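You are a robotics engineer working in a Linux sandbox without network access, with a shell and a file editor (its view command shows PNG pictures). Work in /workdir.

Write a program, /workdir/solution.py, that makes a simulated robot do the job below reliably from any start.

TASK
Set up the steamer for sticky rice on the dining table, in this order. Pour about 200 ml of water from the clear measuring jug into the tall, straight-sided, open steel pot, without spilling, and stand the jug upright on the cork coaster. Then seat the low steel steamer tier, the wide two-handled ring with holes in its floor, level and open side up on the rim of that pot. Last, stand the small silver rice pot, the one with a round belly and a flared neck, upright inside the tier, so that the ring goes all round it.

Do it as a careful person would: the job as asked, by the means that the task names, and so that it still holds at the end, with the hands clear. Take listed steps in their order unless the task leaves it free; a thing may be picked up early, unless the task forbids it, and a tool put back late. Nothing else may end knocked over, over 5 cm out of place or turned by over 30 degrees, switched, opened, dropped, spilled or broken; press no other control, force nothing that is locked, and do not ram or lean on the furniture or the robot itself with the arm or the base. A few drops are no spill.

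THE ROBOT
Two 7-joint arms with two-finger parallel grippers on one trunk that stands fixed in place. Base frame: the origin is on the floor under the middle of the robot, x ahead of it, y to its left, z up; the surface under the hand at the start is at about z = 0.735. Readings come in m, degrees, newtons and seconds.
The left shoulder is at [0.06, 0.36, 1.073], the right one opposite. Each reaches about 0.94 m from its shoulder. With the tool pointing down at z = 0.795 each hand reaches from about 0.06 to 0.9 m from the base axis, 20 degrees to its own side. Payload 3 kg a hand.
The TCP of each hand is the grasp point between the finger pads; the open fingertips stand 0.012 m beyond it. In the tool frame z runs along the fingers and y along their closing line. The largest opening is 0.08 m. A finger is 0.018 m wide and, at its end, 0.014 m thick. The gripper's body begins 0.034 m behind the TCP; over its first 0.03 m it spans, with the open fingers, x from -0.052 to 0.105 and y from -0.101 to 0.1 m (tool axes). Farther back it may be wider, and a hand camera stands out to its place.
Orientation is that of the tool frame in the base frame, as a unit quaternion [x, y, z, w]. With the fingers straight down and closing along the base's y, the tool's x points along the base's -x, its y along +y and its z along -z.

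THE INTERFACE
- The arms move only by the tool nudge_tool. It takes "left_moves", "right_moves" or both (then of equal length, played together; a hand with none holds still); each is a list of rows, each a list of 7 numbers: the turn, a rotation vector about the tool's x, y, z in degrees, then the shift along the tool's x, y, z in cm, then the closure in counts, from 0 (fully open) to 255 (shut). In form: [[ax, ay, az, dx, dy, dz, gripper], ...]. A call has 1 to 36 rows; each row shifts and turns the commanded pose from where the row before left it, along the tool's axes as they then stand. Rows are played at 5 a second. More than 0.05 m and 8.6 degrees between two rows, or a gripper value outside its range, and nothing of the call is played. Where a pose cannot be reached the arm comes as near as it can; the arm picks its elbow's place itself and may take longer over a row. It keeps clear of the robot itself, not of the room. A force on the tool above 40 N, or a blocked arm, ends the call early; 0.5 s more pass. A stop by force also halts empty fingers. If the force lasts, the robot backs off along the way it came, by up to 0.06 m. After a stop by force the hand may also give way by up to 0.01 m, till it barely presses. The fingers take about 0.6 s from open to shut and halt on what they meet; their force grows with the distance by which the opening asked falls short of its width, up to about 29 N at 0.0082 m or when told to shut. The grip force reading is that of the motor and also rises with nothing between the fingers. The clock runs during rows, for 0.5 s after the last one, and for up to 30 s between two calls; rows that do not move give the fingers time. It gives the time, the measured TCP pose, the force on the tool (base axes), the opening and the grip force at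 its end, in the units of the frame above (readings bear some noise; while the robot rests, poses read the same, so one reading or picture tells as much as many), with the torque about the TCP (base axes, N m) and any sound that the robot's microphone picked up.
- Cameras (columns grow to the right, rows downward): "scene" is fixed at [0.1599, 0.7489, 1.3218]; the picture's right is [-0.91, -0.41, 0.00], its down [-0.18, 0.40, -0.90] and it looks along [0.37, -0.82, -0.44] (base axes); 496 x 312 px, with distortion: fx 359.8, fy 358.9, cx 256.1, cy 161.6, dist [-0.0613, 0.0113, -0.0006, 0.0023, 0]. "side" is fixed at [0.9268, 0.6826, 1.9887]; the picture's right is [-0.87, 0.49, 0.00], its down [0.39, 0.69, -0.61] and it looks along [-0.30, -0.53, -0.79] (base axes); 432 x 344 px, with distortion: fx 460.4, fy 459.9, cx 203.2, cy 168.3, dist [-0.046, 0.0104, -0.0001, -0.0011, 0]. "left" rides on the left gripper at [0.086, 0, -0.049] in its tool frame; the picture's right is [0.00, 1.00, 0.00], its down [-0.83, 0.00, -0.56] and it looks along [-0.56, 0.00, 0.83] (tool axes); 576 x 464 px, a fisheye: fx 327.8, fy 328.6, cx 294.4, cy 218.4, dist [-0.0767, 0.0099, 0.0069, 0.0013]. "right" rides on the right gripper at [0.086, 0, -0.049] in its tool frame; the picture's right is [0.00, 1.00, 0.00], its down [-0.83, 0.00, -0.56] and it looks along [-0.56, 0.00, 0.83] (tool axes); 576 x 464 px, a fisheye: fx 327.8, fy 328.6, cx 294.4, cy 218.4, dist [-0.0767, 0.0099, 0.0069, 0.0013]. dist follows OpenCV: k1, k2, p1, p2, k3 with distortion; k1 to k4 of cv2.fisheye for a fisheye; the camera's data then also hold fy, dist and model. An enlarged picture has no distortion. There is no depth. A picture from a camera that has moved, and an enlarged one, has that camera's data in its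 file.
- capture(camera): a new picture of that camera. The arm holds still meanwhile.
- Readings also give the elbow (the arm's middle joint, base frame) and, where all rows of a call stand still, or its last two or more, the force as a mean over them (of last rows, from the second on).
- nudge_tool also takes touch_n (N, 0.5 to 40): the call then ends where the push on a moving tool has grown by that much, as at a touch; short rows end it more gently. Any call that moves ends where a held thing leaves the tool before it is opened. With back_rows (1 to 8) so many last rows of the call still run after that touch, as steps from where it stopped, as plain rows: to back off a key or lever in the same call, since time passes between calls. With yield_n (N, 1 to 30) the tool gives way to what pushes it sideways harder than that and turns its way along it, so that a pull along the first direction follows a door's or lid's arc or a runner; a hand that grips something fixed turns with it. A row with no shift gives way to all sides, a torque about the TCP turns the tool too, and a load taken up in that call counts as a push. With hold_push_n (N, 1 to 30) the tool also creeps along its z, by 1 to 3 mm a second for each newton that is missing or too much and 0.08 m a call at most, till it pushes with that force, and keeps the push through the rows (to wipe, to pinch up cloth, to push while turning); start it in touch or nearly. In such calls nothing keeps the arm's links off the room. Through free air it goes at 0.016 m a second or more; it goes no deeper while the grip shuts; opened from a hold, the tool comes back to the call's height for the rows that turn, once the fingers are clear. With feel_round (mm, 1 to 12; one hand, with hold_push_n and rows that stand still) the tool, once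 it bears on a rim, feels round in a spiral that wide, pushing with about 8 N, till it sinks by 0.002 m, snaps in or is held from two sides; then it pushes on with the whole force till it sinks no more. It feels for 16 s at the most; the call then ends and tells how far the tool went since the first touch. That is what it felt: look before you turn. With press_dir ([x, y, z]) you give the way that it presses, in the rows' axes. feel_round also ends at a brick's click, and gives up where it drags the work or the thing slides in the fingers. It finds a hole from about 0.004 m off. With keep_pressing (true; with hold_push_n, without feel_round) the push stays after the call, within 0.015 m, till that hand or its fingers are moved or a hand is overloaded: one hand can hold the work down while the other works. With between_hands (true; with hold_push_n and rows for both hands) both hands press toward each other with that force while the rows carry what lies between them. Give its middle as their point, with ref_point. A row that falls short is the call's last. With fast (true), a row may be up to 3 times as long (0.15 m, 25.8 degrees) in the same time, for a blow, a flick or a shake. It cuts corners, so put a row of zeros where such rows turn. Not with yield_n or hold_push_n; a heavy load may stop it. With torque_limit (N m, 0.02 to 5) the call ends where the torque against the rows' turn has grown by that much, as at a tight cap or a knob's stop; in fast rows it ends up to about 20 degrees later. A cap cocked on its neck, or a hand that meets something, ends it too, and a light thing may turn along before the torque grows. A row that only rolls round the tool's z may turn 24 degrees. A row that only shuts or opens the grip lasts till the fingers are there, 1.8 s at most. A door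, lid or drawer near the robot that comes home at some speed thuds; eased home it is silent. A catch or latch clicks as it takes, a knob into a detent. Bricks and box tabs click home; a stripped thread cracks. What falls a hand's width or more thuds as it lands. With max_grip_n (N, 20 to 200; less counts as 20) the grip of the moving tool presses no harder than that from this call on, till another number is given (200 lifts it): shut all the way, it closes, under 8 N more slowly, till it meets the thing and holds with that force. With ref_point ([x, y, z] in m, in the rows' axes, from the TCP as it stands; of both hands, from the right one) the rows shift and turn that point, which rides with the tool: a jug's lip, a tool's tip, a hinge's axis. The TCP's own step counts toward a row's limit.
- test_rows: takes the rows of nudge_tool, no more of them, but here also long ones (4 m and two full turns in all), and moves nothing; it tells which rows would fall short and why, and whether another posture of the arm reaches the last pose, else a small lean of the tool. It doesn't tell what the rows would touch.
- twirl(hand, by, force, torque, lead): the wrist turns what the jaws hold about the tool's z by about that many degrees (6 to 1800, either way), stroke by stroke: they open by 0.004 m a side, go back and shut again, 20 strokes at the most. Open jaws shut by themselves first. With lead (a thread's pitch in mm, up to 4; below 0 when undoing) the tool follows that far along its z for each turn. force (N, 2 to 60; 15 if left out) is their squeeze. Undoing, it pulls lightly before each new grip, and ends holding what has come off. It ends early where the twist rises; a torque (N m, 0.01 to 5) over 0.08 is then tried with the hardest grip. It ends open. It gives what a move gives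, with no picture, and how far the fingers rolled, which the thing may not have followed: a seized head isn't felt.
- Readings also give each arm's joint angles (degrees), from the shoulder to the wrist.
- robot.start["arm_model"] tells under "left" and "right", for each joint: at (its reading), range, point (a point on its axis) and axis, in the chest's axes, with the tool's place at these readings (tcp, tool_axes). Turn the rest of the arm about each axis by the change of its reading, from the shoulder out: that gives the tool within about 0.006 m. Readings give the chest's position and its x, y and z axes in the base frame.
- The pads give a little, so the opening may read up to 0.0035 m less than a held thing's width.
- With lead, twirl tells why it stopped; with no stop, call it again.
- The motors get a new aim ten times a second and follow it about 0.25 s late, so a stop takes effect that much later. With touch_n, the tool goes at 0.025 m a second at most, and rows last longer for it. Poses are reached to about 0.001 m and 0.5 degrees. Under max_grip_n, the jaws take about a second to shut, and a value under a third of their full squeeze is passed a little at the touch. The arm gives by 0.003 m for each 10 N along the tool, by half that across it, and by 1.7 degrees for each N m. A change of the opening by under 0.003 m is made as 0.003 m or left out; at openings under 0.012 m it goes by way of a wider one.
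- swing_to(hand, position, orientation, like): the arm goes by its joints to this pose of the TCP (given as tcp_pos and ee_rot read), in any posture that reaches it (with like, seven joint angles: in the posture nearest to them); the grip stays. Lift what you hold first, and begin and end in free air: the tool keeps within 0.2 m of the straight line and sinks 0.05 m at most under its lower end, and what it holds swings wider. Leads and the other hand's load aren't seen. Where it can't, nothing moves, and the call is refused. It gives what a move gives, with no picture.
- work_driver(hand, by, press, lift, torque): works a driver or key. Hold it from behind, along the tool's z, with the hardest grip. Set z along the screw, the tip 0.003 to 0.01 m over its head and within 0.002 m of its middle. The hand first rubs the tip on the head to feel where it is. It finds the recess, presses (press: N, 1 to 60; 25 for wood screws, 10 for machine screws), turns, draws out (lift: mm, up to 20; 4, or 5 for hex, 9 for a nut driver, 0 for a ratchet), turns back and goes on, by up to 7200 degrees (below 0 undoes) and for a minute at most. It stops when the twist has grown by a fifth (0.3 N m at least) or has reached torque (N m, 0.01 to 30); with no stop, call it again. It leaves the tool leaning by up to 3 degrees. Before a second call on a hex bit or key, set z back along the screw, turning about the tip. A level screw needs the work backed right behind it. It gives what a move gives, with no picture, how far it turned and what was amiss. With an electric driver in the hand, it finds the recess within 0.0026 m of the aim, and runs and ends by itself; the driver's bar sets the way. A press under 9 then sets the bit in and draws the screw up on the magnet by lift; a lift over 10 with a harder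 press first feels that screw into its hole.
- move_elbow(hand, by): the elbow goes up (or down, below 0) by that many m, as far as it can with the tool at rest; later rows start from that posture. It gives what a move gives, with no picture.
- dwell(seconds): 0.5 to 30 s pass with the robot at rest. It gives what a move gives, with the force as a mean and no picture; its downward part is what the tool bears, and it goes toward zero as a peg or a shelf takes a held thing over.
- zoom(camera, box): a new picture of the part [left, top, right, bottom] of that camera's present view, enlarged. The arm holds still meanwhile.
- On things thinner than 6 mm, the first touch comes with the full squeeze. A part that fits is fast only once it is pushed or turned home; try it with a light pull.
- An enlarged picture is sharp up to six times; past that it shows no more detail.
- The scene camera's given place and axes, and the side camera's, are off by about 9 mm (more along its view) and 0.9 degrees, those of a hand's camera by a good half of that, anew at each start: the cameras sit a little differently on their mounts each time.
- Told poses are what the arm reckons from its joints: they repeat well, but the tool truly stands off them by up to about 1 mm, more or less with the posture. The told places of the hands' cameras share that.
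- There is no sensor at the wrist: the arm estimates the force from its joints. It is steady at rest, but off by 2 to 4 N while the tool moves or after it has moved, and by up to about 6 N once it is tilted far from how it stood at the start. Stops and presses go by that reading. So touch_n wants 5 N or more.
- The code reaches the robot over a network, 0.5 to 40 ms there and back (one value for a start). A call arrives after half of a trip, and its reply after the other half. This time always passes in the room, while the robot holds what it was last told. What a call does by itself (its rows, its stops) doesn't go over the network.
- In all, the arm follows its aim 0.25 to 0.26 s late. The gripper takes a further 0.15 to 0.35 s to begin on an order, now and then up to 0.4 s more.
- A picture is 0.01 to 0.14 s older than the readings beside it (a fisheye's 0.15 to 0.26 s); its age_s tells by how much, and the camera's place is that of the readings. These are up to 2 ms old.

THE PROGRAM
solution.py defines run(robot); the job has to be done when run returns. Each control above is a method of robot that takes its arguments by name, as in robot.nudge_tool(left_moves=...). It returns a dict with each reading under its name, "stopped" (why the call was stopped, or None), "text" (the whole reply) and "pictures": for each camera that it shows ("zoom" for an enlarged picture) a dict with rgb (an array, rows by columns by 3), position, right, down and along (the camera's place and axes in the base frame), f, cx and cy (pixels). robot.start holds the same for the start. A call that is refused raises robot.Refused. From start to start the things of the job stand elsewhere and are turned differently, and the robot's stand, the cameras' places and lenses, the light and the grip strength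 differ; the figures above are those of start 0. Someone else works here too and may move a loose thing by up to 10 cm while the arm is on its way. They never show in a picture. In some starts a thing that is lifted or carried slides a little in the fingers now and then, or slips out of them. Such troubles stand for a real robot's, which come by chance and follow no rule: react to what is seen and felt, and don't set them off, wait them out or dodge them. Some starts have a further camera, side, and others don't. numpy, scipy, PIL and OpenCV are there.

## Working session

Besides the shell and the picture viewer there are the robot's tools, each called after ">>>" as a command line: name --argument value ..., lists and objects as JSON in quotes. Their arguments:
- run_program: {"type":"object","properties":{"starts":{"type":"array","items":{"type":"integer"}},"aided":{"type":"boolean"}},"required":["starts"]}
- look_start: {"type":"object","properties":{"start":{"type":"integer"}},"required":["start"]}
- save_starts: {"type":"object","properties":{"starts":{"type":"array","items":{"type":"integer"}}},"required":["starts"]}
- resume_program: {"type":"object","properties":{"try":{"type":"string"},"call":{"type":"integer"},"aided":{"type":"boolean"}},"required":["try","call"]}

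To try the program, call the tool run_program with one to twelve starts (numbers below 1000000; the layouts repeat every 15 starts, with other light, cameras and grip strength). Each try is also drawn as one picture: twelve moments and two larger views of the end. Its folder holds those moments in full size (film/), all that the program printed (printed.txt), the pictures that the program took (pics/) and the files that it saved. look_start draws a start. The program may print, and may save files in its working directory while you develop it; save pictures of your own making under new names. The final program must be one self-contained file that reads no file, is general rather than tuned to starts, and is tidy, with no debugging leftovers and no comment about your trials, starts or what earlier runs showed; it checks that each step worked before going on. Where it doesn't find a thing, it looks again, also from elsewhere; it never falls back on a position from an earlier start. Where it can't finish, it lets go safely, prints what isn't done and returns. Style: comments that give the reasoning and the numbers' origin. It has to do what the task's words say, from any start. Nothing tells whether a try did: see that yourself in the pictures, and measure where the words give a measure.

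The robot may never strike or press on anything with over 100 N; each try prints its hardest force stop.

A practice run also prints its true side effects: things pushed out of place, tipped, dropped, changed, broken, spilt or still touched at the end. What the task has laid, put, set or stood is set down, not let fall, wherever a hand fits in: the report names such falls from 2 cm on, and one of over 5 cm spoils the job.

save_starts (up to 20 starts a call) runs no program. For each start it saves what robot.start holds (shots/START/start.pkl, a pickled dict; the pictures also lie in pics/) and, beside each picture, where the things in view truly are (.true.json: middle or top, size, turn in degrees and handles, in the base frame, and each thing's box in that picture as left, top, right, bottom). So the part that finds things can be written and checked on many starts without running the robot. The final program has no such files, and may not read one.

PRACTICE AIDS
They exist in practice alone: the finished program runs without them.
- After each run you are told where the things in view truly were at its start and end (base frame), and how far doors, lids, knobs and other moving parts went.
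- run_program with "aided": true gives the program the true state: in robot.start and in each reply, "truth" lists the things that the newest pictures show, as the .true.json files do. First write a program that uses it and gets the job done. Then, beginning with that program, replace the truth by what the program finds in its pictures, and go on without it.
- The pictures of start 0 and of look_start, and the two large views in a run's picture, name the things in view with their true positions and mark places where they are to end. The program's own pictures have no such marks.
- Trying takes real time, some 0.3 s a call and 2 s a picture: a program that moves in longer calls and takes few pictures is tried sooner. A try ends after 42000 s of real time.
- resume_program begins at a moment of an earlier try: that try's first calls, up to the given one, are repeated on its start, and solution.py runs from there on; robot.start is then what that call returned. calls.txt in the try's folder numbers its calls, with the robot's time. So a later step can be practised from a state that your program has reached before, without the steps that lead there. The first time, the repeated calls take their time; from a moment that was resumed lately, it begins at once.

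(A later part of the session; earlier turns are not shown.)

```bash
cd /workdir && cat src/d_plan.py hook.py; ls runs | tail -30; free -m; nproc
```

```text
# ----------------------------------------------------------------------------------------------
# Planning. All three things are taken by a pinch of the wall just under the rim: they are too wide
# for the jaws, and the jug's thin handle would let it swing.
# ----------------------------------------------------------------------------------------------
GOES_ON = {JUG: COASTER, TIER: POT, RICE: TIER}
TIER_FLOOR = 0.004                              # thickness
CARRY_GAP = 0.03                                # between a carried thing's foot and the highest rim
LIP_AHEAD = 0.03                                # of the pot's middle: the stream runs back under the jug


def seat(kind, things, yaw=0.0):
    """The pose in which the thing is to end."""
    under = things[GOES_ON[kind]]
    base = under.p[2] - (TIER.height - TIER_FLOOR if kind is RICE else 0.0)
    return standing(kind, under.p, yaw, base)


def carry_height(kind, things):
    """Height of the thing's top at which it passes over all the others."""
    return max(pose.p[2] for other, pose in things.items() if other is not kind) + CARRY_GAP + kind.height


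def ease(arm, kind, pose, tool, things):
    """How comfortably the hand holds the thing at this pose and can lift it to the carrying height:
    1 with 3 cm of room, 4 cm of reach and 50 degrees of wrist to spare, under 0 if it can't."""
    beside = {other: place for other, place in things.items()
              if other is not kind and np.linalg.norm((place.p - pose.p)[:2]) > 0.06}
    room = clearance(tool.apply(np.vstack([HAND_POINTS, FINGER_POINTS])), beside)
    lifts = np.linspace(0, carry_height(kind, things) - pose.p[2], 4)
    reach = min(arm.spare_reach(tool.moved(lift * UP)) for lift in lifts)
    return min(1.0, (room - 0.003) / 0.03, reach / 0.04, (155.0 - arm.twist(tool)) / 50.0)


def plan_pinches(arm, kind, things):
    """The pinches of the thing where it stands, the best first: (ease, tool pose) each."""
    pose, options = things[kind], []
    # With its middle on this side of the hand, the jug pours away from the arm and the others
    # reach the pot with the pinch toward the shoulder, both with the wrist near mid range.
    side = -SIDE[arm.hand] if kind is JUG else SIDE[arm.hand]
    toward_shoulder = azimuth(SHOULDER[arm.hand] - pose.p)
    for where in np.arange(0.0, 360.0, 5.0):
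        from_handle = wrap(where - pose.yaw())
        if kind is JUG:     # the lip lies opposite the pinch, and the handle must stay out of the stream
            allowed, liked = 40 <= abs(from_handle) <= 115, from_handle * side < 0      # and out of the view
        else:               # the near side saves reach and lies away from the table's clutter
            allowed = not kind.handles or 35 <= abs(from_handle) <= 145
            liked = np.cos(np.radians(where - toward_shoulder))
        if allowed:
            tool = pinch(kind, pose, where, side)
            value = ease(arm, kind, pose, tool, things)
            options.append((value + 0.2 * liked - 0.0005 * arm.twist(tool), value, tool))
    return [option[1:] for option in sorted(options, key=lambda option: -option[0])]


def plan_seat(arm, kind, in_hand, things, yaw_now):
    """The best turn of the held thing on its seat: (ease, the thing's pose)."""
    options = []
    for change in np.arange(-180.0, 180.0, 10.0):
        pose = seat(kind, things, yaw_now + change)
        value = ease(arm, kind, pose, pose @ in_hand.inverse(), things)
        if kind is JUG:     # its handle needs room too
            others = {other: place for other, place in things.items() if other not in (JUG, COASTER)}
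            value = min(value, clearance(pose.apply(np.vstack(JUG.bars)), others) / 0.05)
        options.append((value - 0.001 * abs(change), value, pose))
    return max(options, key=lambda option: option[0])[1:]


def pouring_pose(in_hand, pot, yaw, tilt):
    """The tool pose that tips the held jug straight away from the pinch, its lip over the pot and as
    low as it can be with 12 mm between the pot's rim and the jug or the hand: a short fall stays
    together. yaw is the tool's before it tips."""
    away = np.array([0.0, np.sign(in_hand.p[1]), 0.0])
    way = tool_pose(pot.p, yaw).R @ away
    tool = tool_pose(pot.p + LIP_AHEAD * way, yaw, tilt * np.cross(UP, way))
    tool = tool.moved(-tool.R @ (in_hand.p + JUG.radius * away))
    points = tool.apply(np.vstack([HAND_POINTS, in_hand.apply(JUG.points)])) - pot.p
    # Within 12 mm of the rim's circle a point needs the full gap, and ever less farther off.
    off = np.abs(np.hypot(points[:, 0], points[:, 1]) - np.mean(POT.rim))
    lift = np.max(0.012 - points[:, 2] - 2.0 * np.maximum(off - 0.012, 0))
    return tool.moved(max(lift, 0.0) * UP)




# ===== development hooks =====
import pickle,time as _time
LOG=[]; NAMES={JUG:'measuring jug',POT:'steamer pot',TIER:'steamer tier',RICE:'sticky rice pot',COASTER:'cork coaster'}
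STATE={'t':0,'truth':{},'n':0}
np.set_printoptions(precision=1,suppress=True,linewidth=200)
T0=_time.time()
class Abort(Exception): pass
def say(*a): STATE['log'].write('[%.0f #%d r%.0f] '%(STATE['t'],STATE['n'],_time.time()-T0)+' '.join(map(str,a))+'\n'); STATE['log'].flush()
class Spy:
    def __init__(s,r): s.r=r; s.start=r.start; s.Refused=r.Refused
    def __getattr__(s,name):
        f=getattr(s.r,name)
        def g(**k):
            if _time.time()-T0>GUARD: raise Abort('real time guard')
            r0=_time.time(); t0=STATE['t']; out=f(**k); STATE['n']+=1; STATE['t']=out.get('t',STATE['t'])
            STATE['calls'].write('%d %s %s t=%.1f dt=%.1f real=%.1f\n'%(STATE['n'],name,list(k)[0],STATE['t'],STATE['t']-t0,_time.time()-r0)); STATE['calls'].flush()
            for t in out.get('truth') or []: STATE['truth'][t['name']]=t
            if out.get('stopped'): say('STOP',out['stopped'][:200], {q:out[q] for q in out if q.endswith(('opening','wrist_force'))})
            if name=='test_rows' and 'would fall short' in out['text']: say('TEST',out['text'][:300])
            for key in out:
                if 'sound' in key and out[key]: say('SOUND',out[key])
            return out
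        return g
_vi=View.__init__
def _v(s,picture,mount=Pose((0,0,0))):
    _vi(s,picture,mount); s.src=({k:v for k,v in picture.items()},(mount.p,mount.R))
View.__init__=_v
def err(kind,pose):
    t=STATE['truth'].get(NAMES[kind])
    if not t: return ''
    c=pose.apply(np.array([0.022 if kind is JUG else 0,0,-kind.height/2]))
    return 'err %s yaw %+.0f tilt %s/%.1f'%(1000*(c-np.array(t['centre'])),wrap((pose.yaw()-t['yaw'])*kind.handles)/max(kind.handles,1),t.get('tilt'),pose.tilt())
def rec(tag,kind,views,**k):
    LOG.append(dict(tag=tag,kind=kind.name,views=[v.src for v in views] if len(views)<3 else None,truth=dict(STATE['truth']),t=STATE['t'],things={q.name:(p.p,p.R) for q,p in STATE['job'].things.items()},**{a:((b.p,b.R) if isinstance(b,Pose) else b) for a,b in k.items()}))
_fs=fit_standing
def fit_standing(kind,pose,views):
    p,a=_fs(kind,pose,views); say('  stand',kind.name,'L%d'%len(LOG),'%.4f %.4f %.3f'%tuple(p.p),'d%.1f'%(1000*apart(p,pose)),'a%.2f'%a,[round(float(agreement(kind,p,[v])),2) for v in views] if len(views)<3 else '',err(kind,p)); rec('stand',kind,views,start=pose,pose=p,a=a); return p,a
_fh=fit_held
def fit_held(kind,pose,tool,views):
    p,a=_fh(kind,pose,tool,views); ih=tool.inverse()@p; ax=-ih.R[:,2]
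    wall=ih.inverse().p
    say('  held',kind.name,'L%d'%len(LOG),'a%.2f'%a,[round(float(agreement(kind,p,[v])),2) for v in views],'axis',np.degrees(np.arcsin(ax[:2])),'r %.1f depth %.1f x %.1f'%(1000*np.hypot(*wall[:2]),-1000*wall[2],1000*ih.p[0]),'open',STATE['job'].arm.read('opening'),err(kind,p)); rec('held',kind,views,start=pose,pose=p,tool=tool,a=a); return p,a
_wi=water_in
def water_in(jug,views):
    r=_wi(jug,views); say('  water','L%d'%len(LOG),'%.0f ml a%.2f'%r,['%.0f %.2f'%_wi(jug,[v]) for v in views]); rec('water',JUG,views,pose=jug,ml=r[0]); return r
_fha=fit_handles
def fit_handles(kind,pose,views):
    p=_fha(kind,pose,views)
    if kind.handles: say('  handles',kind.name,'%.0f'%p.yaw(),err(kind,p)); rec('handles',kind,views,pose=p)
    return p
def _trace(name):
    f=getattr(Job,name)
    def g(s,*a,**k):
        say(name,*[x.name if isinstance(x,Kind) else round(x) if isinstance(x,float) else '' for x in a],s.arm.hand if s.arm else '', 'z %.4f'%s.load().p[2] if name=='release' and s.held else '')
        try: return f(s,*a,**k)
        except Failure as e: say('FAIL in',name,e); raise
    setattr(Job,name,g)
for _n in ('take','put','tip','recover','is_seated','release','set_down'): _trace(_n)
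_ji=Job.__init__
def _j(s,r): _ji(s,r); STATE['job']=s
Job.__init__=_j
_run=run
def run(robot):
    STATE['log']=open('log.txt','w'); STATE['calls']=open('timing.txt','w')
    for t in robot.start.get('truth') or []: STATE['truth'][t['name']]=t
    try: _run(Spy(robot))
    except Abort as e: print('dev abort:',e)
    finally:
        import resource; say('end',resource.getrusage(0).ru_maxrss//1024,'MB'); pickle.dump(LOG,open('log.pkl','wb'))
if MODE=='dry':
    def _pour(s): s.first_ml=s.measure()
    Job.pour=_pour
if MODE=='pouronly':
    _p=Job.pour
    def _pour(s):
        _p(s); raise Abort('poured %.0f of %.0f'%(s.poured_ml,s.first_ml))
    Job.pour=_pour
006_start9
007_start0
007_start9
008_start16
008_start18
008_start20
009_start17
009_start21
009_start22
009_start25
009_start26
009_start28
009_start29
010_start0
011_start1
011_start10
011_start2
011_start22
011_start5
011_start7
011_start9
012_start1
013_start11
013_start12
013_start13
013_start2
013_start3
013_start4
013_start6
013_start7
               total        used        free      shared  buff/cache   available
Mem:            3984         215        3864          13          56        3769
Swap:              0           0           0
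2
```

```bash
cd /workdir && ls runs/010_start0 runs/013_start6; cat runs/010_start0/timing.txt 2>/dev/null | tail -120; cat runs/013_start6/log.txt | tail -40; tail -30 runs/013_start6/timing.txt
```

```text
runs/010_start0:
calls.txt
film.png
log.txt
printed.txt
solution.py

runs/013_start6:
calls.txt
film.png
log.pkl
log.txt
printed.txt
solution.py
timing.txt
[52 #28 r93]   stand pot L0 0.7410 0.0795 0.925 d2.7 a0.58  err [ 1.  -0.5  0. ] yaw -90 tilt 0/0.0
[52 #28 r94]   handles pot 90 err [ 1.  -0.5  0. ] yaw -0 tilt 0/0.0
[52 #28 r97]   stand tier L2 0.4418 -0.3355 0.813 d4.1 a0.57  err [ 0.8 -0.5 -0. ] yaw -73 tilt 0/0.0
[52 #28 r97]   handles tier 72 err [ 0.8 -0.5 -0. ] yaw -1 tilt 0/0.0
[52 #28 r99]   stand rice pot L4 0.5991 0.3394 0.878 d1.1 a0.49  err [0.1 0.4 0.5] yaw +0 tilt 0/0.0
[52 #28 r101]   stand coaster L5 0.4603 0.0913 0.741 d2.2 a0.43  err [0.3 1.3 0. ] yaw +0 tilt 0/0.0
[52 #28 r118]   stand jug L6 0.4677 -0.0605 0.845 d1.8 a0.40  err [ 40.7 -13.5  -0. ] yaw -143 tilt 0/0.0
[52 #28 r119]   handles jug 144 err [ 0.9 -0.6 -0. ] yaw +1 tilt 0/0.0
[73 #31 r149] take jug left 
[78 #35 r159]   stand jug L8 0.4654 -0.0561 0.845 d5.0 a0.45 [0.49, 0.42] err [-1.4  3.9 -0. ] yaw +1 tilt 0/0.0
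[78 #36 r160]   handles jug 144 err [-1.4  3.9 -0. ] yaw +1 tilt 0/0.0
[86 #41 r175]   stand jug L10 0.4662 -0.0580 0.845 d2.0 a0.27 [0.38, 0.16] err [-0.6  1.9 -0. ] yaw +1 tilt 0/0.0
[86 #41 r177]   stand jug L11 0.4662 -0.0579 0.845 d4.1 a0.27 [0.37, 0.17] err [ 39.2 -10.9  -0. ] yaw -143 tilt 0/0.0
[92 #45 r189]   stand jug L12 0.4657 -0.0603 0.845 d4.2 a0.21 [0.38, 0.11] err [-1.1 -0.3 -0. ] yaw +1 tilt 0/0.0
[92 #45 r191]   stand jug L13 0.4351 -0.0554 0.845 d3.0 a0.20 [0.15, 0.23] err [ 8.1 -8.4 -0. ] yaw -143 tilt 0/0.0
[103 #51 r228]   held jug L14 a0.29 [0.42, 0.21] axis [ 0.  -0.3] r 41.0 depth 12.4 x -0.5 open 0.0056 err [-2.9  2.7  2.4] yaw +2 tilt 0/2.5
[107 #55 r241]   held jug L15 a0.30 [0.44, 0.22] axis [-0.1 -0.2] r 40.9 depth 12.5 x -0.6 open 0.0056 err [-3.2  2.7  2.5] yaw +2 tilt 0/2.4
[107 #55 r241]   water L16 229 ml a0.36 ['229 0.51', '227 0.21']
[107 #55 r241] tip 229 29 left 
[122 #62 r412]   stand pot L17 0.7407 0.0807 0.925 d1.2 a0.48 [0.44, 0.49] err [0.7 0.7 0. ] yaw -0 tilt 0/0.0
[134 #67 r2219] end 317 MB
38 nudge_tool left_moves t=84.8 dt=6.8 real=10.2
39 dwell seconds t=85.8 dt=1.0 real=2.0
40 capture camera t=85.8 dt=0.0 real=0.9
41 zoom camera t=85.8 dt=0.0 real=0.9
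42 nudge_tool left_moves t=91.3 dt=5.5 real=8.5
43 dwell seconds t=92.3 dt=1.0 real=1.9
44 capture camera t=92.3 dt=0.0 real=1.1
45 zoom camera t=92.3 dt=0.0 real=1.0
46 nudge_tool left_moves t=96.3 dt=4.0 real=14.0
47 nudge_tool left_moves t=98.3 dt=2.0 real=5.7
48 nudge_tool left_moves t=102.0 dt=3.7 real=10.3
49 dwell seconds t=103.0 dt=1.0 real=3.2
50 capture camera t=103.0 dt=0.0 real=1.5
51 zoom camera t=103.0 dt=0.0 real=1.4
52 dwell seconds t=106.1 dt=3.1 real=6.9
53 dwell seconds t=107.1 dt=1.0 real=2.4
54 capture camera t=107.1 dt=0.0 real=1.6
55 zoom camera t=107.1 dt=0.0 real=1.6
56 test_rows left_moves t=107.1 dt=0.0 real=1.7
57 nudge_tool left_moves t=113.2 dt=6.1 real=15.0
58 nudge_tool left_moves t=118.5 dt=5.3 real=15.2
59 nudge_tool left_moves t=121.2 dt=2.7 real=77.8
60 dwell seconds t=122.3 dt=1.1 real=53.1
61 capture camera t=122.3 dt=0.0 real=3.8
62 zoom camera t=122.3 dt=0.0 real=4.0
63 nudge_tool left_moves t=126.4 dt=4.1 real=518.4
64 dwell seconds t=128.0 dt=1.6 real=281.8
65 nudge_tool left_moves t=130.1 dt=2.1 real=350.8
66 dwell seconds t=132.6 dt=2.5 real=371.0
67 nudge_tool left_moves t=134.5 dt=1.9 real=284.9
```

```bash
cd /workdir && cat runs/011_start5/log.txt; cat runs/011_start5/timing.txt | awk '{printf "%s %s %s %s %s | ", $1,$2,$4,$5,$6; if (NR%3==0) print ""}'; cat runs/010_start0/log.txt
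```

```text
[52 #28 r101]   stand pot L0 0.7403 0.0802 0.925 d1.8 a0.58  err [0.3 0.2 0. ] yaw -90 tilt 0/0.0
[52 #28 r103]   handles pot 92 err [0.3 0.2 0. ] yaw +2 tilt 0/0.0
[52 #28 r108]   stand tier L2 0.4322 -0.4037 0.813 d4.5 a0.59  err [ 1.2  0.3 -0. ] yaw +81 tilt 0/0.0
[52 #28 r110]   handles tier 100 err [ 1.2  0.3 -0. ] yaw +1 tilt 0/0.0
[52 #28 r113]   stand rice pot L4 0.5088 0.2481 0.878 d0.8 a0.59  err [-0.2  1.1  0.5] yaw +0 tilt 0/0.0
[52 #28 r115]   stand coaster L5 0.4619 0.0914 0.741 d2.3 a0.41  err [1.9 1.4 0. ] yaw +0 tilt 0/0.0
[52 #28 r127]   stand jug L6 0.4332 -0.0560 0.845 d0.8 a0.39  err [37.2 14.  -0. ] yaw +134 tilt 0/0.0
[52 #28 r128]   handles jug -134 err [-0.  -1.8  0. ] yaw +0 tilt 0/0.0
[75 #31 r164] take jug left 
[82 #36 r177]   stand jug L8 0.4332 -0.0542 0.845 d1.7 a0.46 [0.6, 0.35] err [-0.1 -0.1  0. ] yaw +0 tilt 0/0.0
[82 #37 r179]   handles jug -134 err [-0.1 -0.1  0. ] yaw +0 tilt 0/0.0
[88 #42 r193]   stand jug L10 0.4295 -0.0550 0.845 d3.7 a0.34 [0.33, 0.35] err [-3.8 -0.8  0. ] yaw +0 tilt 0/0.0
[93 #46 r204]   stand jug L11 0.4294 -0.0548 0.845 d0.2 a0.33 [0.51, 0.22] err [-3.9 -0.6 -0. ] yaw +0 tilt 0/0.0
[101 #52 r231]   held jug L12 a0.47 [0.48, 0.47] axis [-0.5  1.7] r 43.6 depth 12.1 x 2.4 open 0.005 err [-3.6 -0.3 -0.2] yaw +0 tilt 1/0.7
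[106 #56 r244]   held jug L13 a0.47 [0.49, 0.46] axis [-0.5  1.5] r 43.7 depth 12.0 x 2.4 open 0.005 err [-3.8 -0.2 -0. ] yaw -0 tilt 1/0.9
[106 #56 r244]   water L14 286 ml a0.39 ['286 0.38', '285 0.41']
[106 #56 r244] put left 
[110 #60 r259]   held jug L15 a0.52 [0.47, 0.59] axis [0.3 2.7] r 41.9 depth 13.1 x 2.8 open 0.005 err [-1.   0.2  0.4] yaw -0 tilt 1/1.2
[110 #60 r260]   stand coaster L16 0.4603 0.0911 0.741 d1.6 a0.54 [0.5, 0.58] err [0.3 1.1 0. ] yaw +0 tilt 0/0.0
[116 #64 r280]   held jug L17 a0.42 [0.51, 0.37] axis [0.1 1.7] r 43.9 depth 11.5 x 1.7 open 0.005 err [-4.1  1.3 -0.5] yaw +1 tilt 0/0.8
[116 #64 r280]   stand coaster L18 0.4600 0.0905 0.741 d0.7 a0.29 [0.3, 0.29] err [0.  0.5 0. ] yaw +0 tilt 0/0.0
[116 #64 r281]   stand coaster L19 0.3519 0.1846 0.741 d4.1 a0.05 [0.14, -0.04] err [-108.1   94.6    0. ] yaw +0 tilt 0/0.0
[118 #65 r287] set_down  left 
[121 #66 r295] STOP stopped in row 9 (left hand): the force on the tool changed by as much as was asked; the commanded pose now lies on the row's line, as far along as the tool got {'left_wrist_force': [-0.2, -0.2, -2.2], 'left_opening': 0.005, 'right_wrist_force': [1.6, 0.0, 0.1], 'right_opening': 0.0801}
[121 #66 r295] release left z 0.8504
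[125 #68 r303] is_seated jug left 
[131 #72 r316]   stand jug L20 0.4599 0.0892 0.851 d0.4 a0.46 [0.49, 0.44] err [-3.3 -0.4  0. ] yaw +1 tilt 0/0.0
[131 #73 r317]   handles jug -156 err [-3.2 -0.7 -0. ] yaw +2 tilt 0/0.0
[140 #77 r333] take tier right 
[146 #82 r348]   stand tier L22 0.4327 -0.4085 0.813 d4.8 a0.60 [0.4, 0.76] err [ 1.7 -4.5 -0. ] yaw +1 tilt 0/0.0
[146 #83 r350]   handles tier 100 err [ 1.7 -4.5 -0. ] yaw +1 tilt 0/0.0
[156 #88 r367]   stand tier L24 0.4327 -0.4083 0.813 d0.2 a0.60 [0.25, 0.73] err [ 1.7 -4.3 -0. ] yaw +1 tilt 0/0.0
[160 #92 r375]   stand tier L25 0.4334 -0.4082 0.813 d0.7 a0.43 [0.07, 0.56] err [ 2.4 -4.2 -0. ] yaw +1 tilt 0/0.0
[168 #98 r401]   held tier L26 a0.45 [0.03, 0.6] axis [-0.4  1. ] r 114.0 depth 20.5 x 14.2 open 0.0028 err [ 2.8 -2.   2.2] yaw +2 tilt 1/0.6
[168 #98 r401] put right 
[177 #102 r427]   held tier L27 a0.35 [0.03, 0.46] axis [-0.7  1. ] r 113.2 depth 18.1 x 12.7 open 0.0028 err [ 3. -0.  0.] yaw +3 tilt 1/0.6
[177 #102 r427]   stand pot L28 0.7420 0.0795 0.925 d1.8 a0.30 [0.3] err [ 2.  -0.5  0. ] yaw +2 tilt 0/0.0
[180 #106 r438]   held tier L29 a0.30 [0.13, 0.36] axis [0.6 1.1] r 112.5 depth 18.8 x 15.6 open 0.0028 err [-0.1 -3.4  1. ] yaw +2 tilt 1/1.4
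[180 #106 r438]   stand pot L30 0.7422 0.0795 0.925 d0.2 a0.27 [0.27] err [ 2.2 -0.5  0. ] yaw +2 tilt 0/0.0
[180 #106 r438]   stand pot L31 0.7422 0.0795 0.925 d3.9 a0.27 [0.27] err [ 2.2 -0.5  0. ] yaw -90 tilt 0/0.0
[182 #107 r445] set_down  right 
[184 #108 r452] STOP stopped in row 10 (right hand): the force on the tool changed by as much as was asked; the commanded pose now lies on the row's line, as far along as the tool got {'left_wrist_force': [-0.4, 0.2, 0.0], 'left_opening': 0.042, 'right_wrist_force': [1.3, 0.7, -3.4], 'right_opening': 0.0028}
[184 #108 r452] release right z 1.0036
[188 #110 r460] is_seated tier right 
[192 #114 r468]   stand tier L32 0.7440 0.0809 1.003 d2.7 a0.59 [0.55, 0.63] err [ 2.  -1.1  0. ] yaw +1 tilt 0/0.0
[192 #115 r470]   handles tier 92 err [ 2.  -1.1  0. ] yaw +1 tilt 0/0.0
[201 #119 r486] take rice pot left 
[208 #124 r499]   stand rice pot L34 0.5090 0.2476 0.878 d0.6 a0.61 [0.58, 0.64] err [-0.   0.6  0.5] yaw +0 tilt 0/0.0
[216 #129 r515]   stand rice pot L35 0.5091 0.2458 0.878 d1.8 a0.44 [0.43, 0.44] err [ 0.1 -1.2  0.5] yaw +0 tilt 0/0.0
[220 #133 r526]   stand rice pot L36 0.5093 0.2457 0.878 d0.2 a0.41 [0.63, 0.29] err [ 0.3 -1.3  0.5] yaw +0 tilt 0/0.0
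[230 #139 r555]   held rice pot L37 a0.42 [0.43, 0.41] axis [ -1.  -14.6] r 50.9 depth 17.2 x 4.1 open 0.0036 err [ 1.7 -2.   1.4] yaw +0 tilt 1/1.8
[230 #139 r555] put left 
[235 #143 r573]   held rice pot L38 a0.56 [0.69, 0.49] axis [ -1.4 -14.6] r 49.0 depth 17.5 x 4.3 open 0.0036 err [-1.  -1.8  1.9] yaw +0 tilt 0/0.5
[235 #143 r573]   stand tier L39 0.7424 0.0836 1.003 d3.2 a0.57 [0.57] err [0.4 1.6 0. ] yaw +1 tilt 0/0.0
[239 #147 r586]   held rice pot L40 a0.49 [0.72, 0.36] axis [ -1.6 -14.6] r 48.3 depth 18.0 x 4.4 open 0.0036 err [-1.5 -1.8  1.8] yaw +0 tilt 0/0.5
[239 #147 r586]   stand tier L41 0.7424 0.0833 1.003 d0.3 a0.57 [0.57] err [0.4 1.3 0. ] yaw +1 tilt 0/0.0
[241 #148 r591] set_down  left 
[243 #149 r596] STOP stopped in row 7 (left hand): the force on the tool changed by as much as was asked; the commanded pose now lies on the row's line, as far along as the tool got {'left_wrist_force': [-1.5, -2.3, -0.2], 'left_opening': 0.0036, 'right_wrist_force': [2.1, 0.5, -1.3], 'right_opening': 0.042}
[243 #149 r596] release left z 1.0758
[247 #151 r603] is_seated rice pot left 
[252 #155 r613]   stand rice pot L42 0.7459 0.0878 1.072 d5.8 a0.55 [0.54, 0.56] err [ 1.9  2.8 -0.5] yaw +0 tilt 0/0.0
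[255 #156 r618] end 303 MB
1 nudge_tool t=2.5 dt=2.5 real=4.1 | 2 nudge_tool t=5.1 dt=2.6 real=4.3 | 3 nudge_tool t=8.6 dt=3.5 real=6.4 | 
4 dwell t=9.6 dt=1.0 real=1.6 | 5 capture t=9.6 dt=0.0 real=1.2 | 6 nudge_tool t=14.3 dt=4.7 real=7.6 | 
7 dwell t=15.4 dt=1.1 real=2.0 | 8 capture t=15.4 dt=0.0 real=1.1 | 9 nudge_tool t=18.5 dt=3.1 real=5.3 | 
10 dwell t=19.6 dt=1.1 real=1.6 | 11 capture t=19.6 dt=0.0 real=1.5 | 12 nudge_tool t=23.7 dt=4.1 real=6.7 | 
13 dwell t=24.7 dt=1.0 real=1.7 | 14 capture t=24.7 dt=0.0 real=1.6 | 15 nudge_tool t=28.3 dt=3.6 real=5.6 | 
16 nudge_tool t=31.8 dt=3.5 real=6.0 | 17 dwell t=32.8 dt=1.0 real=1.9 | 18 capture t=32.8 dt=0.0 real=1.5 | 
19 nudge_tool t=37.6 dt=4.8 real=7.6 | 20 dwell t=38.6 dt=1.0 real=2.0 | 21 capture t=38.6 dt=0.0 real=1.2 | 
22 nudge_tool t=41.7 dt=3.1 real=5.1 | 23 dwell t=42.7 dt=1.0 real=1.5 | 24 capture t=42.7 dt=0.0 real=1.4 | 
25 nudge_tool t=46.9 dt=4.2 real=6.2 | 26 dwell t=47.9 dt=1.0 real=1.4 | 27 capture t=47.9 dt=0.0 real=1.8 | 
28 nudge_tool t=51.5 dt=3.6 real=5.5 | 29 nudge_tool t=73.8 dt=22.3 real=32.7 | 30 dwell t=74.8 dt=1.0 real=2.1 | 
31 capture t=74.8 dt=0.0 real=1.2 | 32 nudge_tool t=76.5 dt=1.7 real=2.6 | 33 nudge_tool t=80.5 dt=4.0 real=6.3 | 
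34 dwell t=81.5 dt=1.0 real=1.8 | 35 capture t=81.5 dt=0.0 real=1.1 | 36 zoom t=81.5 dt=0.0 real=1.1 | 
37 zoom t=81.5 dt=0.0 real=1.6 | 38 nudge_tool t=85.6 dt=4.1 real=6.6 | 39 nudge_tool t=87.5 dt=1.9 real=4.2 | 
40 dwell t=88.5 dt=1.0 real=1.8 | 41 capture t=88.5 dt=0.0 real=1.0 | 42 zoom t=88.5 dt=0.0 real=1.1 | 
43 nudge_tool t=91.9 dt=3.4 real=6.1 | 44 dwell t=92.9 dt=1.0 real=2.4 | 45 capture t=92.9 dt=0.0 real=1.1 | 
46 zoom t=92.9 dt=0.0 real=1.0 | 47 nudge_tool t=94.7 dt=1.8 real=4.3 | 48 nudge_tool t=96.6 dt=1.9 real=5.8 | 
49 nudge_tool t=100.3 dt=3.7 real=11.1 | 50 dwell t=101.3 dt=1.0 real=2.9 | 51 capture t=101.3 dt=0.0 real=1.1 | 
52 zoom t=101.3 dt=0.0 real=1.2 | 53 dwell t=104.5 dt=3.2 real=7.9 | 54 dwell t=105.5 dt=1.0 real=2.6 | 
55 capture t=105.5 dt=0.0 real=1.1 | 56 zoom t=105.5 dt=0.0 real=1.0 | 57 nudge_tool t=108.7 dt=3.2 real=9.1 | 
58 dwell t=109.7 dt=1.0 real=3.2 | 59 capture t=109.7 dt=0.0 real=1.2 | 60 zoom t=109.7 dt=0.0 real=1.0 | 
61 nudge_tool t=115.0 dt=5.3 real=15.0 | 62 dwell t=116.0 dt=1.0 real=3.0 | 63 capture t=116.0 dt=0.0 real=1.1 | 
64 zoom t=116.0 dt=0.0 real=1.1 | 65 nudge_tool t=118.4 dt=2.4 real=6.6 | 66 nudge_tool t=121.0 dt=2.6 real=7.7 | 
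67 nudge_tool t=122.7 dt=1.7 real=3.9 | 68 nudge_tool t=125.0 dt=2.3 real=4.5 | 69 nudge_tool t=129.9 dt=4.9 real=8.4 | 
70 dwell t=131.0 dt=1.1 real=1.9 | 71 capture t=131.0 dt=0.0 real=1.0 | 72 zoom t=131.0 dt=0.0 real=1.0 | 
73 zoom t=131.0 dt=0.0 real=1.2 | 74 nudge_tool t=134.4 dt=3.4 real=5.2 | 75 nudge_tool t=138.6 dt=4.2 real=7.4 | 
76 dwell t=139.6 dt=1.0 real=2.0 | 77 capture t=139.6 dt=0.0 real=1.2 | 78 nudge_tool t=141.2 dt=1.6 real=2.5 | 
79 nudge_tool t=145.5 dt=4.3 real=7.0 | 80 dwell t=146.5 dt=1.0 real=1.7 | 81 capture t=146.5 dt=0.0 real=1.4 | 
82 zoom t=146.5 dt=0.0 real=2.6 | 83 zoom t=146.5 dt=0.0 real=1.4 | 84 nudge_tool t=152.6 dt=6.1 real=9.3 | 
85 nudge_tool t=154.5 dt=1.9 real=3.2 | 86 dwell t=155.5 dt=1.0 real=2.0 | 87 capture t=155.5 dt=0.0 real=1.0 | 
88 zoom t=155.5 dt=0.0 real=1.0 | 89 nudge_tool t=158.7 dt=3.2 real=5.0 | 90 dwell t=159.7 dt=1.0 real=1.6 | 
91 capture t=159.7 dt=0.0 real=1.0 | 92 zoom t=159.7 dt=0.0 real=1.0 | 93 nudge_tool t=161.4 dt=1.7 real=3.5 | 
94 nudge_tool t=163.3 dt=1.9 real=5.5 | 95 nudge_tool t=167.1 dt=3.8 real=11.1 | 96 dwell t=168.1 dt=1.0 real=2.8 | 
97 capture t=168.1 dt=0.0 real=1.0 | 98 zoom t=168.1 dt=0.0 real=0.9 | 99 nudge_tool t=175.7 dt=7.6 real=21.2 | 
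100 dwell t=176.7 dt=1.0 real=3.1 | 101 capture t=176.7 dt=0.0 real=1.0 | 102 zoom t=176.7 dt=0.0 real=1.0 | 
103 nudge_tool t=178.5 dt=1.8 real=4.9 | 104 dwell t=179.5 dt=1.0 real=3.1 | 105 capture t=179.5 dt=0.0 real=1.2 | 
106 zoom t=179.5 dt=0.0 real=1.0 | 107 nudge_tool t=181.8 dt=2.3 real=6.5 | 108 nudge_tool t=184.4 dt=2.6 real=7.7 | 
109 nudge_tool t=186.2 dt=1.8 real=3.2 | 110 nudge_tool t=188.5 dt=2.3 real=4.2 | 111 nudge_tool t=191.2 dt=2.7 real=4.5 | 
112 dwell t=192.2 dt=1.0 real=1.5 | 113 capture t=192.2 dt=0.0 real=1.3 | 114 zoom t=192.2 dt=0.0 real=1.1 | 
115 zoom t=192.2 dt=0.0 real=1.5 | 116 nudge_tool t=196.2 dt=4.0 real=6.5 | 117 nudge_tool t=200.3 dt=4.1 real=7.0 | 
118 dwell t=201.3 dt=1.0 real=1.7 | 119 capture t=201.3 dt=0.0 real=1.2 | 120 nudge_tool t=202.4 dt=1.1 real=1.9 | 
121 nudge_tool t=206.6 dt=4.2 real=6.8 | 122 dwell t=207.6 dt=1.0 real=1.7 | 123 capture t=207.6 dt=0.0 real=1.5 | 
124 zoom t=207.6 dt=0.0 real=1.1 | 125 nudge_tool t=212.8 dt=5.2 real=8.5 | 126 nudge_tool t=214.7 dt=1.9 real=3.3 | 
127 dwell t=215.7 dt=1.0 real=2.1 | 128 capture t=215.7 dt=0.0 real=1.0 | 129 zoom t=215.7 dt=0.0 real=0.9 | 
130 nudge_tool t=219.1 dt=3.4 real=6.1 | 131 dwell t=220.1 dt=1.0 real=2.1 | 132 capture t=220.1 dt=0.0 real=1.0 | 
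133 zoom t=220.1 dt=0.0 real=1.0 | 134 nudge_tool t=222.0 dt=1.9 real=4.5 | 135 nudge_tool t=223.9 dt=1.9 real=5.7 | 
136 nudge_tool t=228.7 dt=4.8 real=13.6 | 137 dwell t=229.7 dt=1.0 real=2.6 | 138 capture t=229.7 dt=0.0 real=1.0 | 
139 zoom t=229.7 dt=0.0 real=1.1 | 140 nudge_tool t=234.2 dt=4.5 real=12.6 | 141 dwell t=235.2 dt=1.0 real=3.0 | 
142 capture t=235.2 dt=0.0 real=1.0 | 143 zoom t=235.2 dt=0.0 real=1.0 | 144 nudge_tool t=238.2 dt=3.0 real=8.5 | 
145 dwell t=239.3 dt=1.1 real=2.7 | 146 capture t=239.3 dt=0.0 real=0.9 | 147 zoom t=239.3 dt=0.0 real=0.9 | 
148 nudge_tool t=241.1 dt=1.8 real=4.6 | 149 nudge_tool t=243.0 dt=1.9 real=5.6 | 150 nudge_tool t=244.5 dt=1.5 real=3.0 | 
151 nudge_tool t=246.8 dt=2.3 real=3.6 | 152 nudge_tool t=250.6 dt=3.8 real=6.4 | 153 dwell t=251.6 dt=1.0 real=1.6 | 
154 capture t=251.6 dt=0.0 real=1.0 | 155 zoom t=251.6 dt=0.0 real=0.9 | 156 nudge_tool t=254.9 dt=3.3 real=5.0 | 
[51 #28]   stand pot L0 0.7397 0.1305 0.925 d3.0 a0.60  err [-0.3  0.5  0. ] yaw -90 tilt 0/0.0
[51 #28]   handles pot 92 err [-0.3  0.5  0. ] yaw +2 tilt 0/0.0
[51 #28]   stand tier L2 0.5220 -0.2208 0.813 d2.1 a0.63  err [-0.   0.2 -0. ] yaw +22 tilt 0/0.0
[51 #28]   handles tier 158 err [-0.   0.2 -0. ] yaw +0 tilt 0/0.0
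[51 #28]   stand rice pot L4 0.5203 0.3114 0.878 d0.7 a0.58  err [-0.7  0.4  0.5] yaw +0 tilt 0/0.0
[51 #28]   stand coaster L5 0.4606 0.1417 0.741 d1.8 a0.45  err [0.6 1.7 0. ] yaw +0 tilt 0/0.0
[51 #28]   stand jug L6 0.4997 0.0201 0.845 d1.7 a0.41  err [ 21.7 -19.9  -0. ] yaw -90 tilt 0/0.0
[51 #28]   handles jug 90 err [-0.3  2.1 -0. ] yaw +0 tilt 0/0.0
[70 #31] take jug left 
[76 #36]   stand jug L8 0.5012 0.0200 0.845 d1.4 a0.49 [np.float64(0.6), np.float64(0.41)] err [ 1.2  2.  -0. ] yaw +0 tilt 0/0.0
[76 #37]   handles jug 90 err [ 1.2  2.  -0. ] yaw +0 tilt 0/0.0
[83 #42]   stand jug L10 0.5005 0.0217 0.845 d1.8 a0.36 [np.float64(0.38), np.float64(0.33)] err [ 0.5  3.7 -0. ] yaw +0 tilt 0/0.0
[83 #42]   stand jug L11 0.5009 0.0217 0.845 d1.9 a0.37 [np.float64(0.39), np.float64(0.35)] err [ 22.9 -18.3  -0. ] yaw -90 tilt 0/0.0
[89 #46]   stand jug L12 0.5002 0.0217 0.845 d0.2 a0.34 [np.float64(0.48), np.float64(0.26)] err [ 0.2  3.7 -0. ] yaw +0 tilt 0/0.0
[89 #46]   stand jug L13 0.5006 0.0219 0.845 d2.6 a0.35 [np.float64(0.48), np.float64(0.27)] err [ 22.6 -18.1  -0. ] yaw -90 tilt 0/0.0
[100 #52]   held jug L14 a0.51 [np.float64(0.45), np.float64(0.54)] axis [-0.4  1.2] r 42.0 depth 12.5 x 0.7 open 0.0054 err [-2.9  0.9  1.5] yaw +4 tilt 0/1.1
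[104 #56]   held jug L15 a0.49 [np.float64(0.43), np.float64(0.53)] axis [-0.4  1. ] r 42.1 depth 12.4 x 0.7 open 0.0054 err [-3.2  0.9  1.6] yaw +4 tilt 0/1.3
[104 #56]   water L16 248 ml a0.39 ['248 0.41', '249 0.37']
[104 #56] tip 248 48 left 
[114 #62]   stand pot L17 0.7396 0.1311 0.925 d0.6 a0.56 [np.float64(0.5), np.float64(0.58)] err [-0.4  1.1  0. ] yaw +2 tilt 0/0.0
[136 #72]   held jug L18 a0.50 [np.float64(0.48), np.float64(0.5)] axis [1.  2.7] r 40.9 depth 13.1 x 1.5 open 0.0051 err [-0.9  2.6  1.6] yaw +5 tilt 0/0.6
[136 #72]   water L19 32 ml a0.54 ['47 0.54', '31 0.62']
[136 #72] put left 
[141 #76]   held jug L20 a0.38 [np.float64(0.47), np.float64(0.32)] axis [-1.1  0.8] r 41.3 depth 11.0 x 1.6 open 0.0051 err [-1.2  2.8 -0.3] yaw +5 tilt 1/2.8
[141 #76]   stand coaster L21 0.4598 0.1406 0.741 d1.4 a0.61 [np.float64(0.56), np.float64(0.66)] err [-0.2  0.6  0. ] yaw +0 tilt 0/0.0
[147 #80]   held jug L22 a0.42 [np.float64(0.61), np.float64(0.3)] axis [0.1 2.4] r 41.2 depth 11.9 x 2.6 open 0.0051 err [1.1 3.1 0.4] yaw +5 tilt 3/2.3
[147 #80]   stand coaster L23 0.4589 0.1401 0.741 d1.1 a0.32 [np.float64(0.34), np.float64(0.3)] err [-1.1  0.1  0. ] yaw +0 tilt 0/0.0
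[147 #80]   stand coaster L24 0.4589 0.1401 0.741 d8.2 a0.32 [np.float64(0.34), np.float64(0.3)] err [-1.1  0.1  0. ] yaw +0 tilt 0/0.0
[150 #81] set_down  left 
[152 #82] STOP stopped in row 8 (left hand): the force on the tool changed by as much as was asked; the commanded pose now lies on the row's line, as far along as the tool got {'left_wrist_force': [-1.9, -0.9, 0.3], 'left_opening': 0.0051, 'right_wrist_force': [-1.1, -0.4, -1.2], 'right_opening': 0.0801}
[152 #82] release left z 0.8508
[156 #84] is_seated jug left 
[163 #88]   stand jug L25 0.4549 0.1411 0.851 d3.9 a0.54 [np.float64(0.55), np.float64(0.53)] err [-2.5  4.6 -0. ] yaw +5 tilt 0/0.0
[163 #89]   handles jug 34 err [-0.8  2.4 -0. ] yaw -2 tilt 0/0.0
[171 #93] take tier right 
[177 #98]   stand tier L27 0.5244 -0.2228 0.813 d3.2 a0.55 [np.float64(0.44), np.float64(0.64)] err [ 2.4 -1.8 -0. ] yaw +0 tilt 0/0.0
[177 #99]   handles tier 160 err [ 2.4 -1.8 -0. ] yaw +2 tilt 0/0.0
[184 #104]   stand tier L29 0.5244 -0.2229 0.813 d0.1 a0.51 [np.float64(0.29), np.float64(0.6)] err [ 2.4 -1.9 -0. ] yaw +2 tilt 0/0.0
[189 #108]   stand tier L30 0.5247 -0.2229 0.813 d0.3 a0.37 [np.float64(0.12), np.float64(0.47)] err [ 2.7 -1.9 -0. ] yaw +2 tilt 0/0.0
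[189 #108]   stand tier L31 0.5247 -0.2229 0.813 d3.2 a0.37 [np.float64(0.12), np.float64(0.46)] err [ 2.7 -1.9 -0. ] yaw +22 tilt 0/0.0
[198 #114]   held tier L32 a0.46 [np.float64(0.02), np.float64(0.62)] axis [-0.7  1.6] r 114.2 depth 24.2 x 2.5 open 0.003 err [ 1.3 10.6  4.8] yaw +10 tilt 1/1.2
[198 #114] put right 
[205 #118]   held tier L33 a0.38 [np.float64(0.04), np.float64(0.51)] axis [-0.3  2.6] r 109.7 depth 25.7 x 7.0 open 0.003 err [-3.5  4.9  4.7] yaw +10 tilt 0/0.8
[205 #118]   stand pot L34 0.7418 0.1294 0.925 d2.8 a0.22 [np.float64(0.05), np.float64(0.37)] err [ 1.8 -0.6  0. ] yaw +2 tilt 0/0.0
[205 #118]   stand pot L35 0.7419 0.1295 0.925 d4.1 a0.22 [np.float64(0.05), np.float64(0.37)] err [ 1.9 -0.5  0. ] yaw -90 tilt 0/0.0
[205 #118] FAIL in put the pot is not where it was
[205 #118] recover right 
[216 #120] set_down  right 
[218 #121] STOP stopped in row 8 (right hand): the force on the tool changed by as much as was asked; the commanded pose now lies on the row's line, as far along as the tool got {'left_wrist_force': [-3.1, -1.4, 0.7], 'left_opening': 0.0423, 'right_wrist_force': [-1.9, 0.3, -3.2], 'right_opening': 0.003}
[219 #122] STOP stopped in row 4 (right hand): the force on the tool changed by as much as was asked; the commanded pose now lies on the row's line, as far along as the tool got {'left_wrist_force': [-3.3, -1.4, 0.6], 'left_opening': 0.0423, 'right_wrist_force': [-0.9, 0.2, -3.4], 'right_opening': 0.003}
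[220 #123] STOP stopped in row 4 (right hand): the force on the tool changed by as much as was asked; the commanded pose now lies on the row's line, as far along as the tool got {'left_wrist_force': [-3.1, -1.3, 0.6], 'left_opening': 0.0423, 'right_wrist_force': [-1.0, -1.0, -3.3], 'right_opening': 0.003}
[220 #123] release right z 0.8193
[236 #133]   stand pot L36 0.7413 0.1297 0.925 d2.2 a0.58 [np.float64(0.6), np.float64(0.56)] err [ 1.3 -0.3  0. ] yaw +2 tilt 0/0.0
[236 #134]   handles pot 90 err [ 1.3 -0.3  0. ] yaw -0 tilt 0/0.0
[236 #134] take tier right 
[242 #139]   stand tier L38 0.5301 -0.2295 0.813 d8.6 a0.56 [np.float64(0.49), np.float64(0.62)] err [ 2.1 -1.5 -0. ] yaw +10 tilt 0/0.0
[242 #140]   handles tier 150 err [ 2.1 -1.5 -0. ] yaw +0 tilt 0/0.0
[250 #145]   stand tier L40 0.5303 -0.2301 0.813 d0.6 a0.49 [np.float64(0.29), np.float64(0.57)] err [ 2.3 -2.1 -0. ] yaw +0 tilt 0/0.0
[254 #149]   stand tier L41 0.5305 -0.2297 0.813 d0.5 a0.36 [np.float64(0.09), np.float64(0.46)] err [ 2.5 -1.7 -0. ] yaw +0 tilt 0/0.0
[254 #149]   stand tier L42 0.5304 -0.2297 0.813 d2.3 a0.35 [np.float64(0.08), np.float64(0.45)] err [ 2.4 -1.7 -0. ] yaw +30 tilt 0/0.0
[263 #155]   held tier L43 a0.49 [np.float64(0.0), np.float64(0.66)] axis [-0.7  1.7] r 112.6 depth 23.7 x 1.9 open 0.003 err [1.2 5.7 2.9] yaw +5 tilt 1/0.9
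[263 #155] put right 
[270 #159]   held tier L44 a0.41 [np.float64(0.01), np.float64(0.56)] axis [-0.  2.] r 110.5 depth 24.3 x 3.7 open 0.003 err [-0.9  2.9  2.7] yaw +5 tilt 0/0.6
[270 #159]   stand pot L45 0.7421 0.1294 0.925 d0.9 a0.20 [np.float64(0.04), np.float64(0.36)] err [ 2.1 -0.6  0. ] yaw -0 tilt 0/0.0
[270 #159]   stand pot L46 0.7416 0.1296 0.925 d4.4 a0.21 [np.float64(0.07), np.float64(0.36)] err [ 1.6 -0.4  0. ] yaw -90 tilt 0/0.0
[270 #159] FAIL in put the pot is not where it was
[270 #159] recover right 
[282 #161] set_down  right 
[284 #162] STOP stopped in row 9 (right hand): the force on the tool changed by as much as was asked; the commanded pose now lies on the row's line, as far along as the tool got {'left_wrist_force': [-2.0, -3.0, 0.5], 'left_opening': 0.0423, 'right_wrist_force': [-1.5, -0.6, 0.8], 'right_opening': 0.003}
[284 #162] release right z 0.8172
[300 #172]   stand pot L47 0.7411 0.1296 0.925 d0.2 a0.59 [np.float64(0.62), np.float64(0.57)] err [ 1.1 -0.4  0. ] yaw -0 tilt 0/0.0
[300 #173]   handles pot 90 err [ 1.1 -0.4  0. ] yaw -0 tilt 0/0.0
[300 #173] take tier right 
[305 #178]   stand tier L49 0.5337 -0.2364 0.813 d6.2 a0.56 [np.float64(0.45), np.float64(0.65)] err [ 1.7 -2.4 -0. ] yaw +5 tilt 0/0.0
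[305 #179]   handles tier 148 err [ 1.7 -2.4 -0. ] yaw +3 tilt 0/0.0
[313 #184]   stand tier L51 0.5339 -0.2367 0.813 d0.3 a0.48 [np.float64(0.29), np.float64(0.55)] err [ 1.9 -2.7 -0. ] yaw +3 tilt 0/0.0
[317 #188]   stand tier L52 0.5340 -0.2365 0.813 d0.2 a0.38 [np.float64(0.12), np.float64(0.47)] err [ 2.  -2.5 -0. ] yaw +3 tilt 0/0.0
[317 #188]   stand tier L53 0.5340 -0.2365 0.813 d2.5 a0.38 [np.float64(0.12), np.float64(0.47)] err [ 2.  -2.5 -0. ] yaw +35 tilt 0/0.0
[328 #194]   held tier L54 a0.51 [np.float64(0.14), np.float64(0.65)] axis [0.4 1.5] r 111.9 depth 21.0 x -0.7 open 0.003 err [ 1.6 -2.   1.4] yaw +3 tilt 1/0.8
[328 #194] put right 
[335 #198]   held tier L55 a0.44 [np.float64(0.1), np.float64(0.56)] axis [-0.   1.3] r 113.7 depth 19.3 x -1.5 open 0.003 err [ 3.  -0.7 -1. ] yaw +3 tilt 0/0.5
[335 #198]   stand pot L56 0.7416 0.1296 0.925 d0.5 a0.24 [np.float64(0.12), np.float64(0.36)] err [ 1.6 -0.4  0. ] yaw -0 tilt 0/0.0
[335 #198]   stand pot L57 0.7422 0.1304 0.925 d4.7 a0.22 [np.float64(0.11), np.float64(0.33)] err [2.2 0.4 0. ] yaw -90 tilt 0/0.0
[335 #198] FAIL in put the pot is not where it was
[335 #198] recover right 
[346 #200] set_down  right 
[349 #201] STOP stopped in row 12 (right hand): the force on the tool changed by as much as was asked; the commanded pose now lies on the row's line, as far along as the tool got {'left_wrist_force': [-1.0, -2.2, -1.7], 'left_opening': 0.0423, 'right_wrist_force': [-1.4, -0.9, -1.4], 'right_opening': 0.003}
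[349 #201] release right z 0.8126
[365 #211]   stand pot L58 0.7412 0.1298 0.925 d0.2 a0.58 [np.float64(0.64), np.float64(0.53)] err [ 1.2 -0.2  0. ] yaw -0 tilt 0/0.0
[365 #212]   handles pot 90 err [ 1.2 -0.2  0. ] yaw -0 tilt 0/0.0
[365 #212] take tier right 
[370 #217]   stand tier L60 0.5331 -0.2372 0.813 d1.3 a0.54 [np.float64(0.46), np.float64(0.6)] err [ 2.1 -1.2 -0. ] yaw +3 tilt 0/0.0
[370 #218]   handles tier 148 err [ 2.1 -1.2 -0. ] yaw +3 tilt 0/0.0
[378 #223]   stand tier L62 0.5334 -0.2377 0.813 d0.6 a0.50 [np.float64(0.32), np.float64(0.57)] err [ 2.4 -1.7 -0. ] yaw +3 tilt 0/0.0
[382 #227]   stand tier L63 0.5337 -0.2377 0.813 d0.4 a0.37 [np.float64(0.1), np.float64(0.46)] err [ 2.7 -1.7 -0. ] yaw +3 tilt 0/0.0
[382 #227]   stand tier L64 0.5335 -0.2377 0.813 d2.7 a0.37 [np.float64(0.11), np.float64(0.46)] err [ 2.5 -1.7 -0. ] yaw +35 tilt 0/0.0
[393 #233]   held tier L65 a0.49 [np.float64(0.02), np.float64(0.66)] axis [-0.4  1.4] r 112.5 depth 23.6 x 1.2 open 0.003 err [1.7 7.  3.8] yaw +8 tilt 1/0.7
[393 #233] put right 
[400 #237]   held tier L66 a0.45 [np.float64(0.05), np.float64(0.6)] axis [0.1 1.8] r 109.9 depth 23.4 x 4.6 open 0.003 err [-0.9  3.   2.7] yaw +8 tilt 0/0.4
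[400 #237]   stand pot L67 0.7415 0.1297 0.925 d0.3 a0.21 [np.float64(0.05), np.float64(0.37)] err [ 1.5 -0.3  0. ] yaw -0 tilt 0/0.0
[400 #237]   stand pot L68 0.7414 0.1298 0.925 d4.6 a0.21 [np.float64(0.06), np.float64(0.35)] err [ 1.4 -0.2  0. ] yaw -90 tilt 0/0.0
[400 #237] FAIL in put the pot is not where it was
[400 #237] recover right 
[411 #239] set_down  right 
[414 #240] STOP stopped in row 9 (right hand): the force on the tool changed by as much as was asked; the commanded pose now lies on the row's line, as far along as the tool got {'left_wrist_force': [-0.5, -2.0, -2.7], 'left_opening': 0.0423, 'right_wrist_force': [-1.2, 0.0, -0.8], 'right_opening': 0.003}
[414 #240] release right z 0.8161
[430 #250]   stand pot L69 0.7414 0.1295 0.925 d0.3 a0.59 [np.float64(0.63), np.float64(0.54)] err [ 1.4 -0.5  0. ] yaw -0 tilt 0/0.0
[430 #251]   handles pot 90 err [ 1.4 -0.5  0. ] yaw -0 tilt 0/0.0
[430 #251] take tier right 
[435 #256]   stand tier L71 0.5376 -0.2422 0.813 d6.7 a0.55 [np.float64(0.45), np.float64(0.62)] err [ 2.6 -2.2 -0. ] yaw +8 tilt 0/0.0
[435 #257]   handles tier 142 err [ 2.6 -2.2 -0. ] yaw +2 tilt 0/0.0
[443 #262]   stand tier L73 0.5376 -0.2424 0.813 d0.2 a0.50 [np.float64(0.35), np.float64(0.56)] err [ 2.6 -2.4 -0. ] yaw +2 tilt 0/0.0
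[447 #266]   stand tier L74 0.5377 -0.2424 0.813 d0.0 a0.37 [np.float64(0.1), np.float64(0.46)] err [ 2.7 -2.4 -0. ] yaw +2 tilt 0/0.0
[447 #266]   stand tier L75 0.5379 -0.2428 0.813 d2.3 a0.37 [np.float64(0.12), np.float64(0.45)] err [ 2.9 -2.8 -0. ] yaw +40 tilt 0/0.0
[457 #272]   held tier L76 a0.53 [np.float64(0.14), np.float64(0.66)] axis [-0.3  1.6] r 111.9 depth 20.6 x -0.2 open 0.003 err [ 1.9 -1.7  1.3] yaw +2 tilt 1/0.9
[457 #272] put right 
[464 #276]   held tier L77 a0.46 [np.float64(0.11), np.float64(0.58)] axis [-0.3  1.4] r 114.1 depth 18.0 x -0.2 open 0.003 err [ 3.5 -1.7 -1.5] yaw +2 tilt 0/0.4
[464 #276]   stand pot L78 0.7418 0.1293 0.925 d0.5 a0.24 [np.float64(0.12), np.float64(0.36)] err [ 1.8 -0.7  0. ] yaw -0 tilt 0/0.0
[464 #276]   stand pot L79 0.7381 0.1310 0.925 d7.7 a0.22 [np.float64(0.16), np.float64(0.27)] err [-1.9  1.   0. ] yaw -90 tilt 0/0.0
[464 #276] FAIL in put the pot is not where it was
[464 #276] recover right 
[476 #278] set_down  right 
[478 #279] STOP stopped in row 12 (right hand): the force on the tool changed by as much as was asked; the commanded pose now lies on the row's line, as far along as the tool got {'left_wrist_force': [-2.3, -2.1, -1.6], 'left_opening': 0.0423, 'right_wrist_force': [-1.6, -0.7, -2.0], 'right_opening': 0.003}
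[478 #279] release right z 0.8119
[487 #282] end
```

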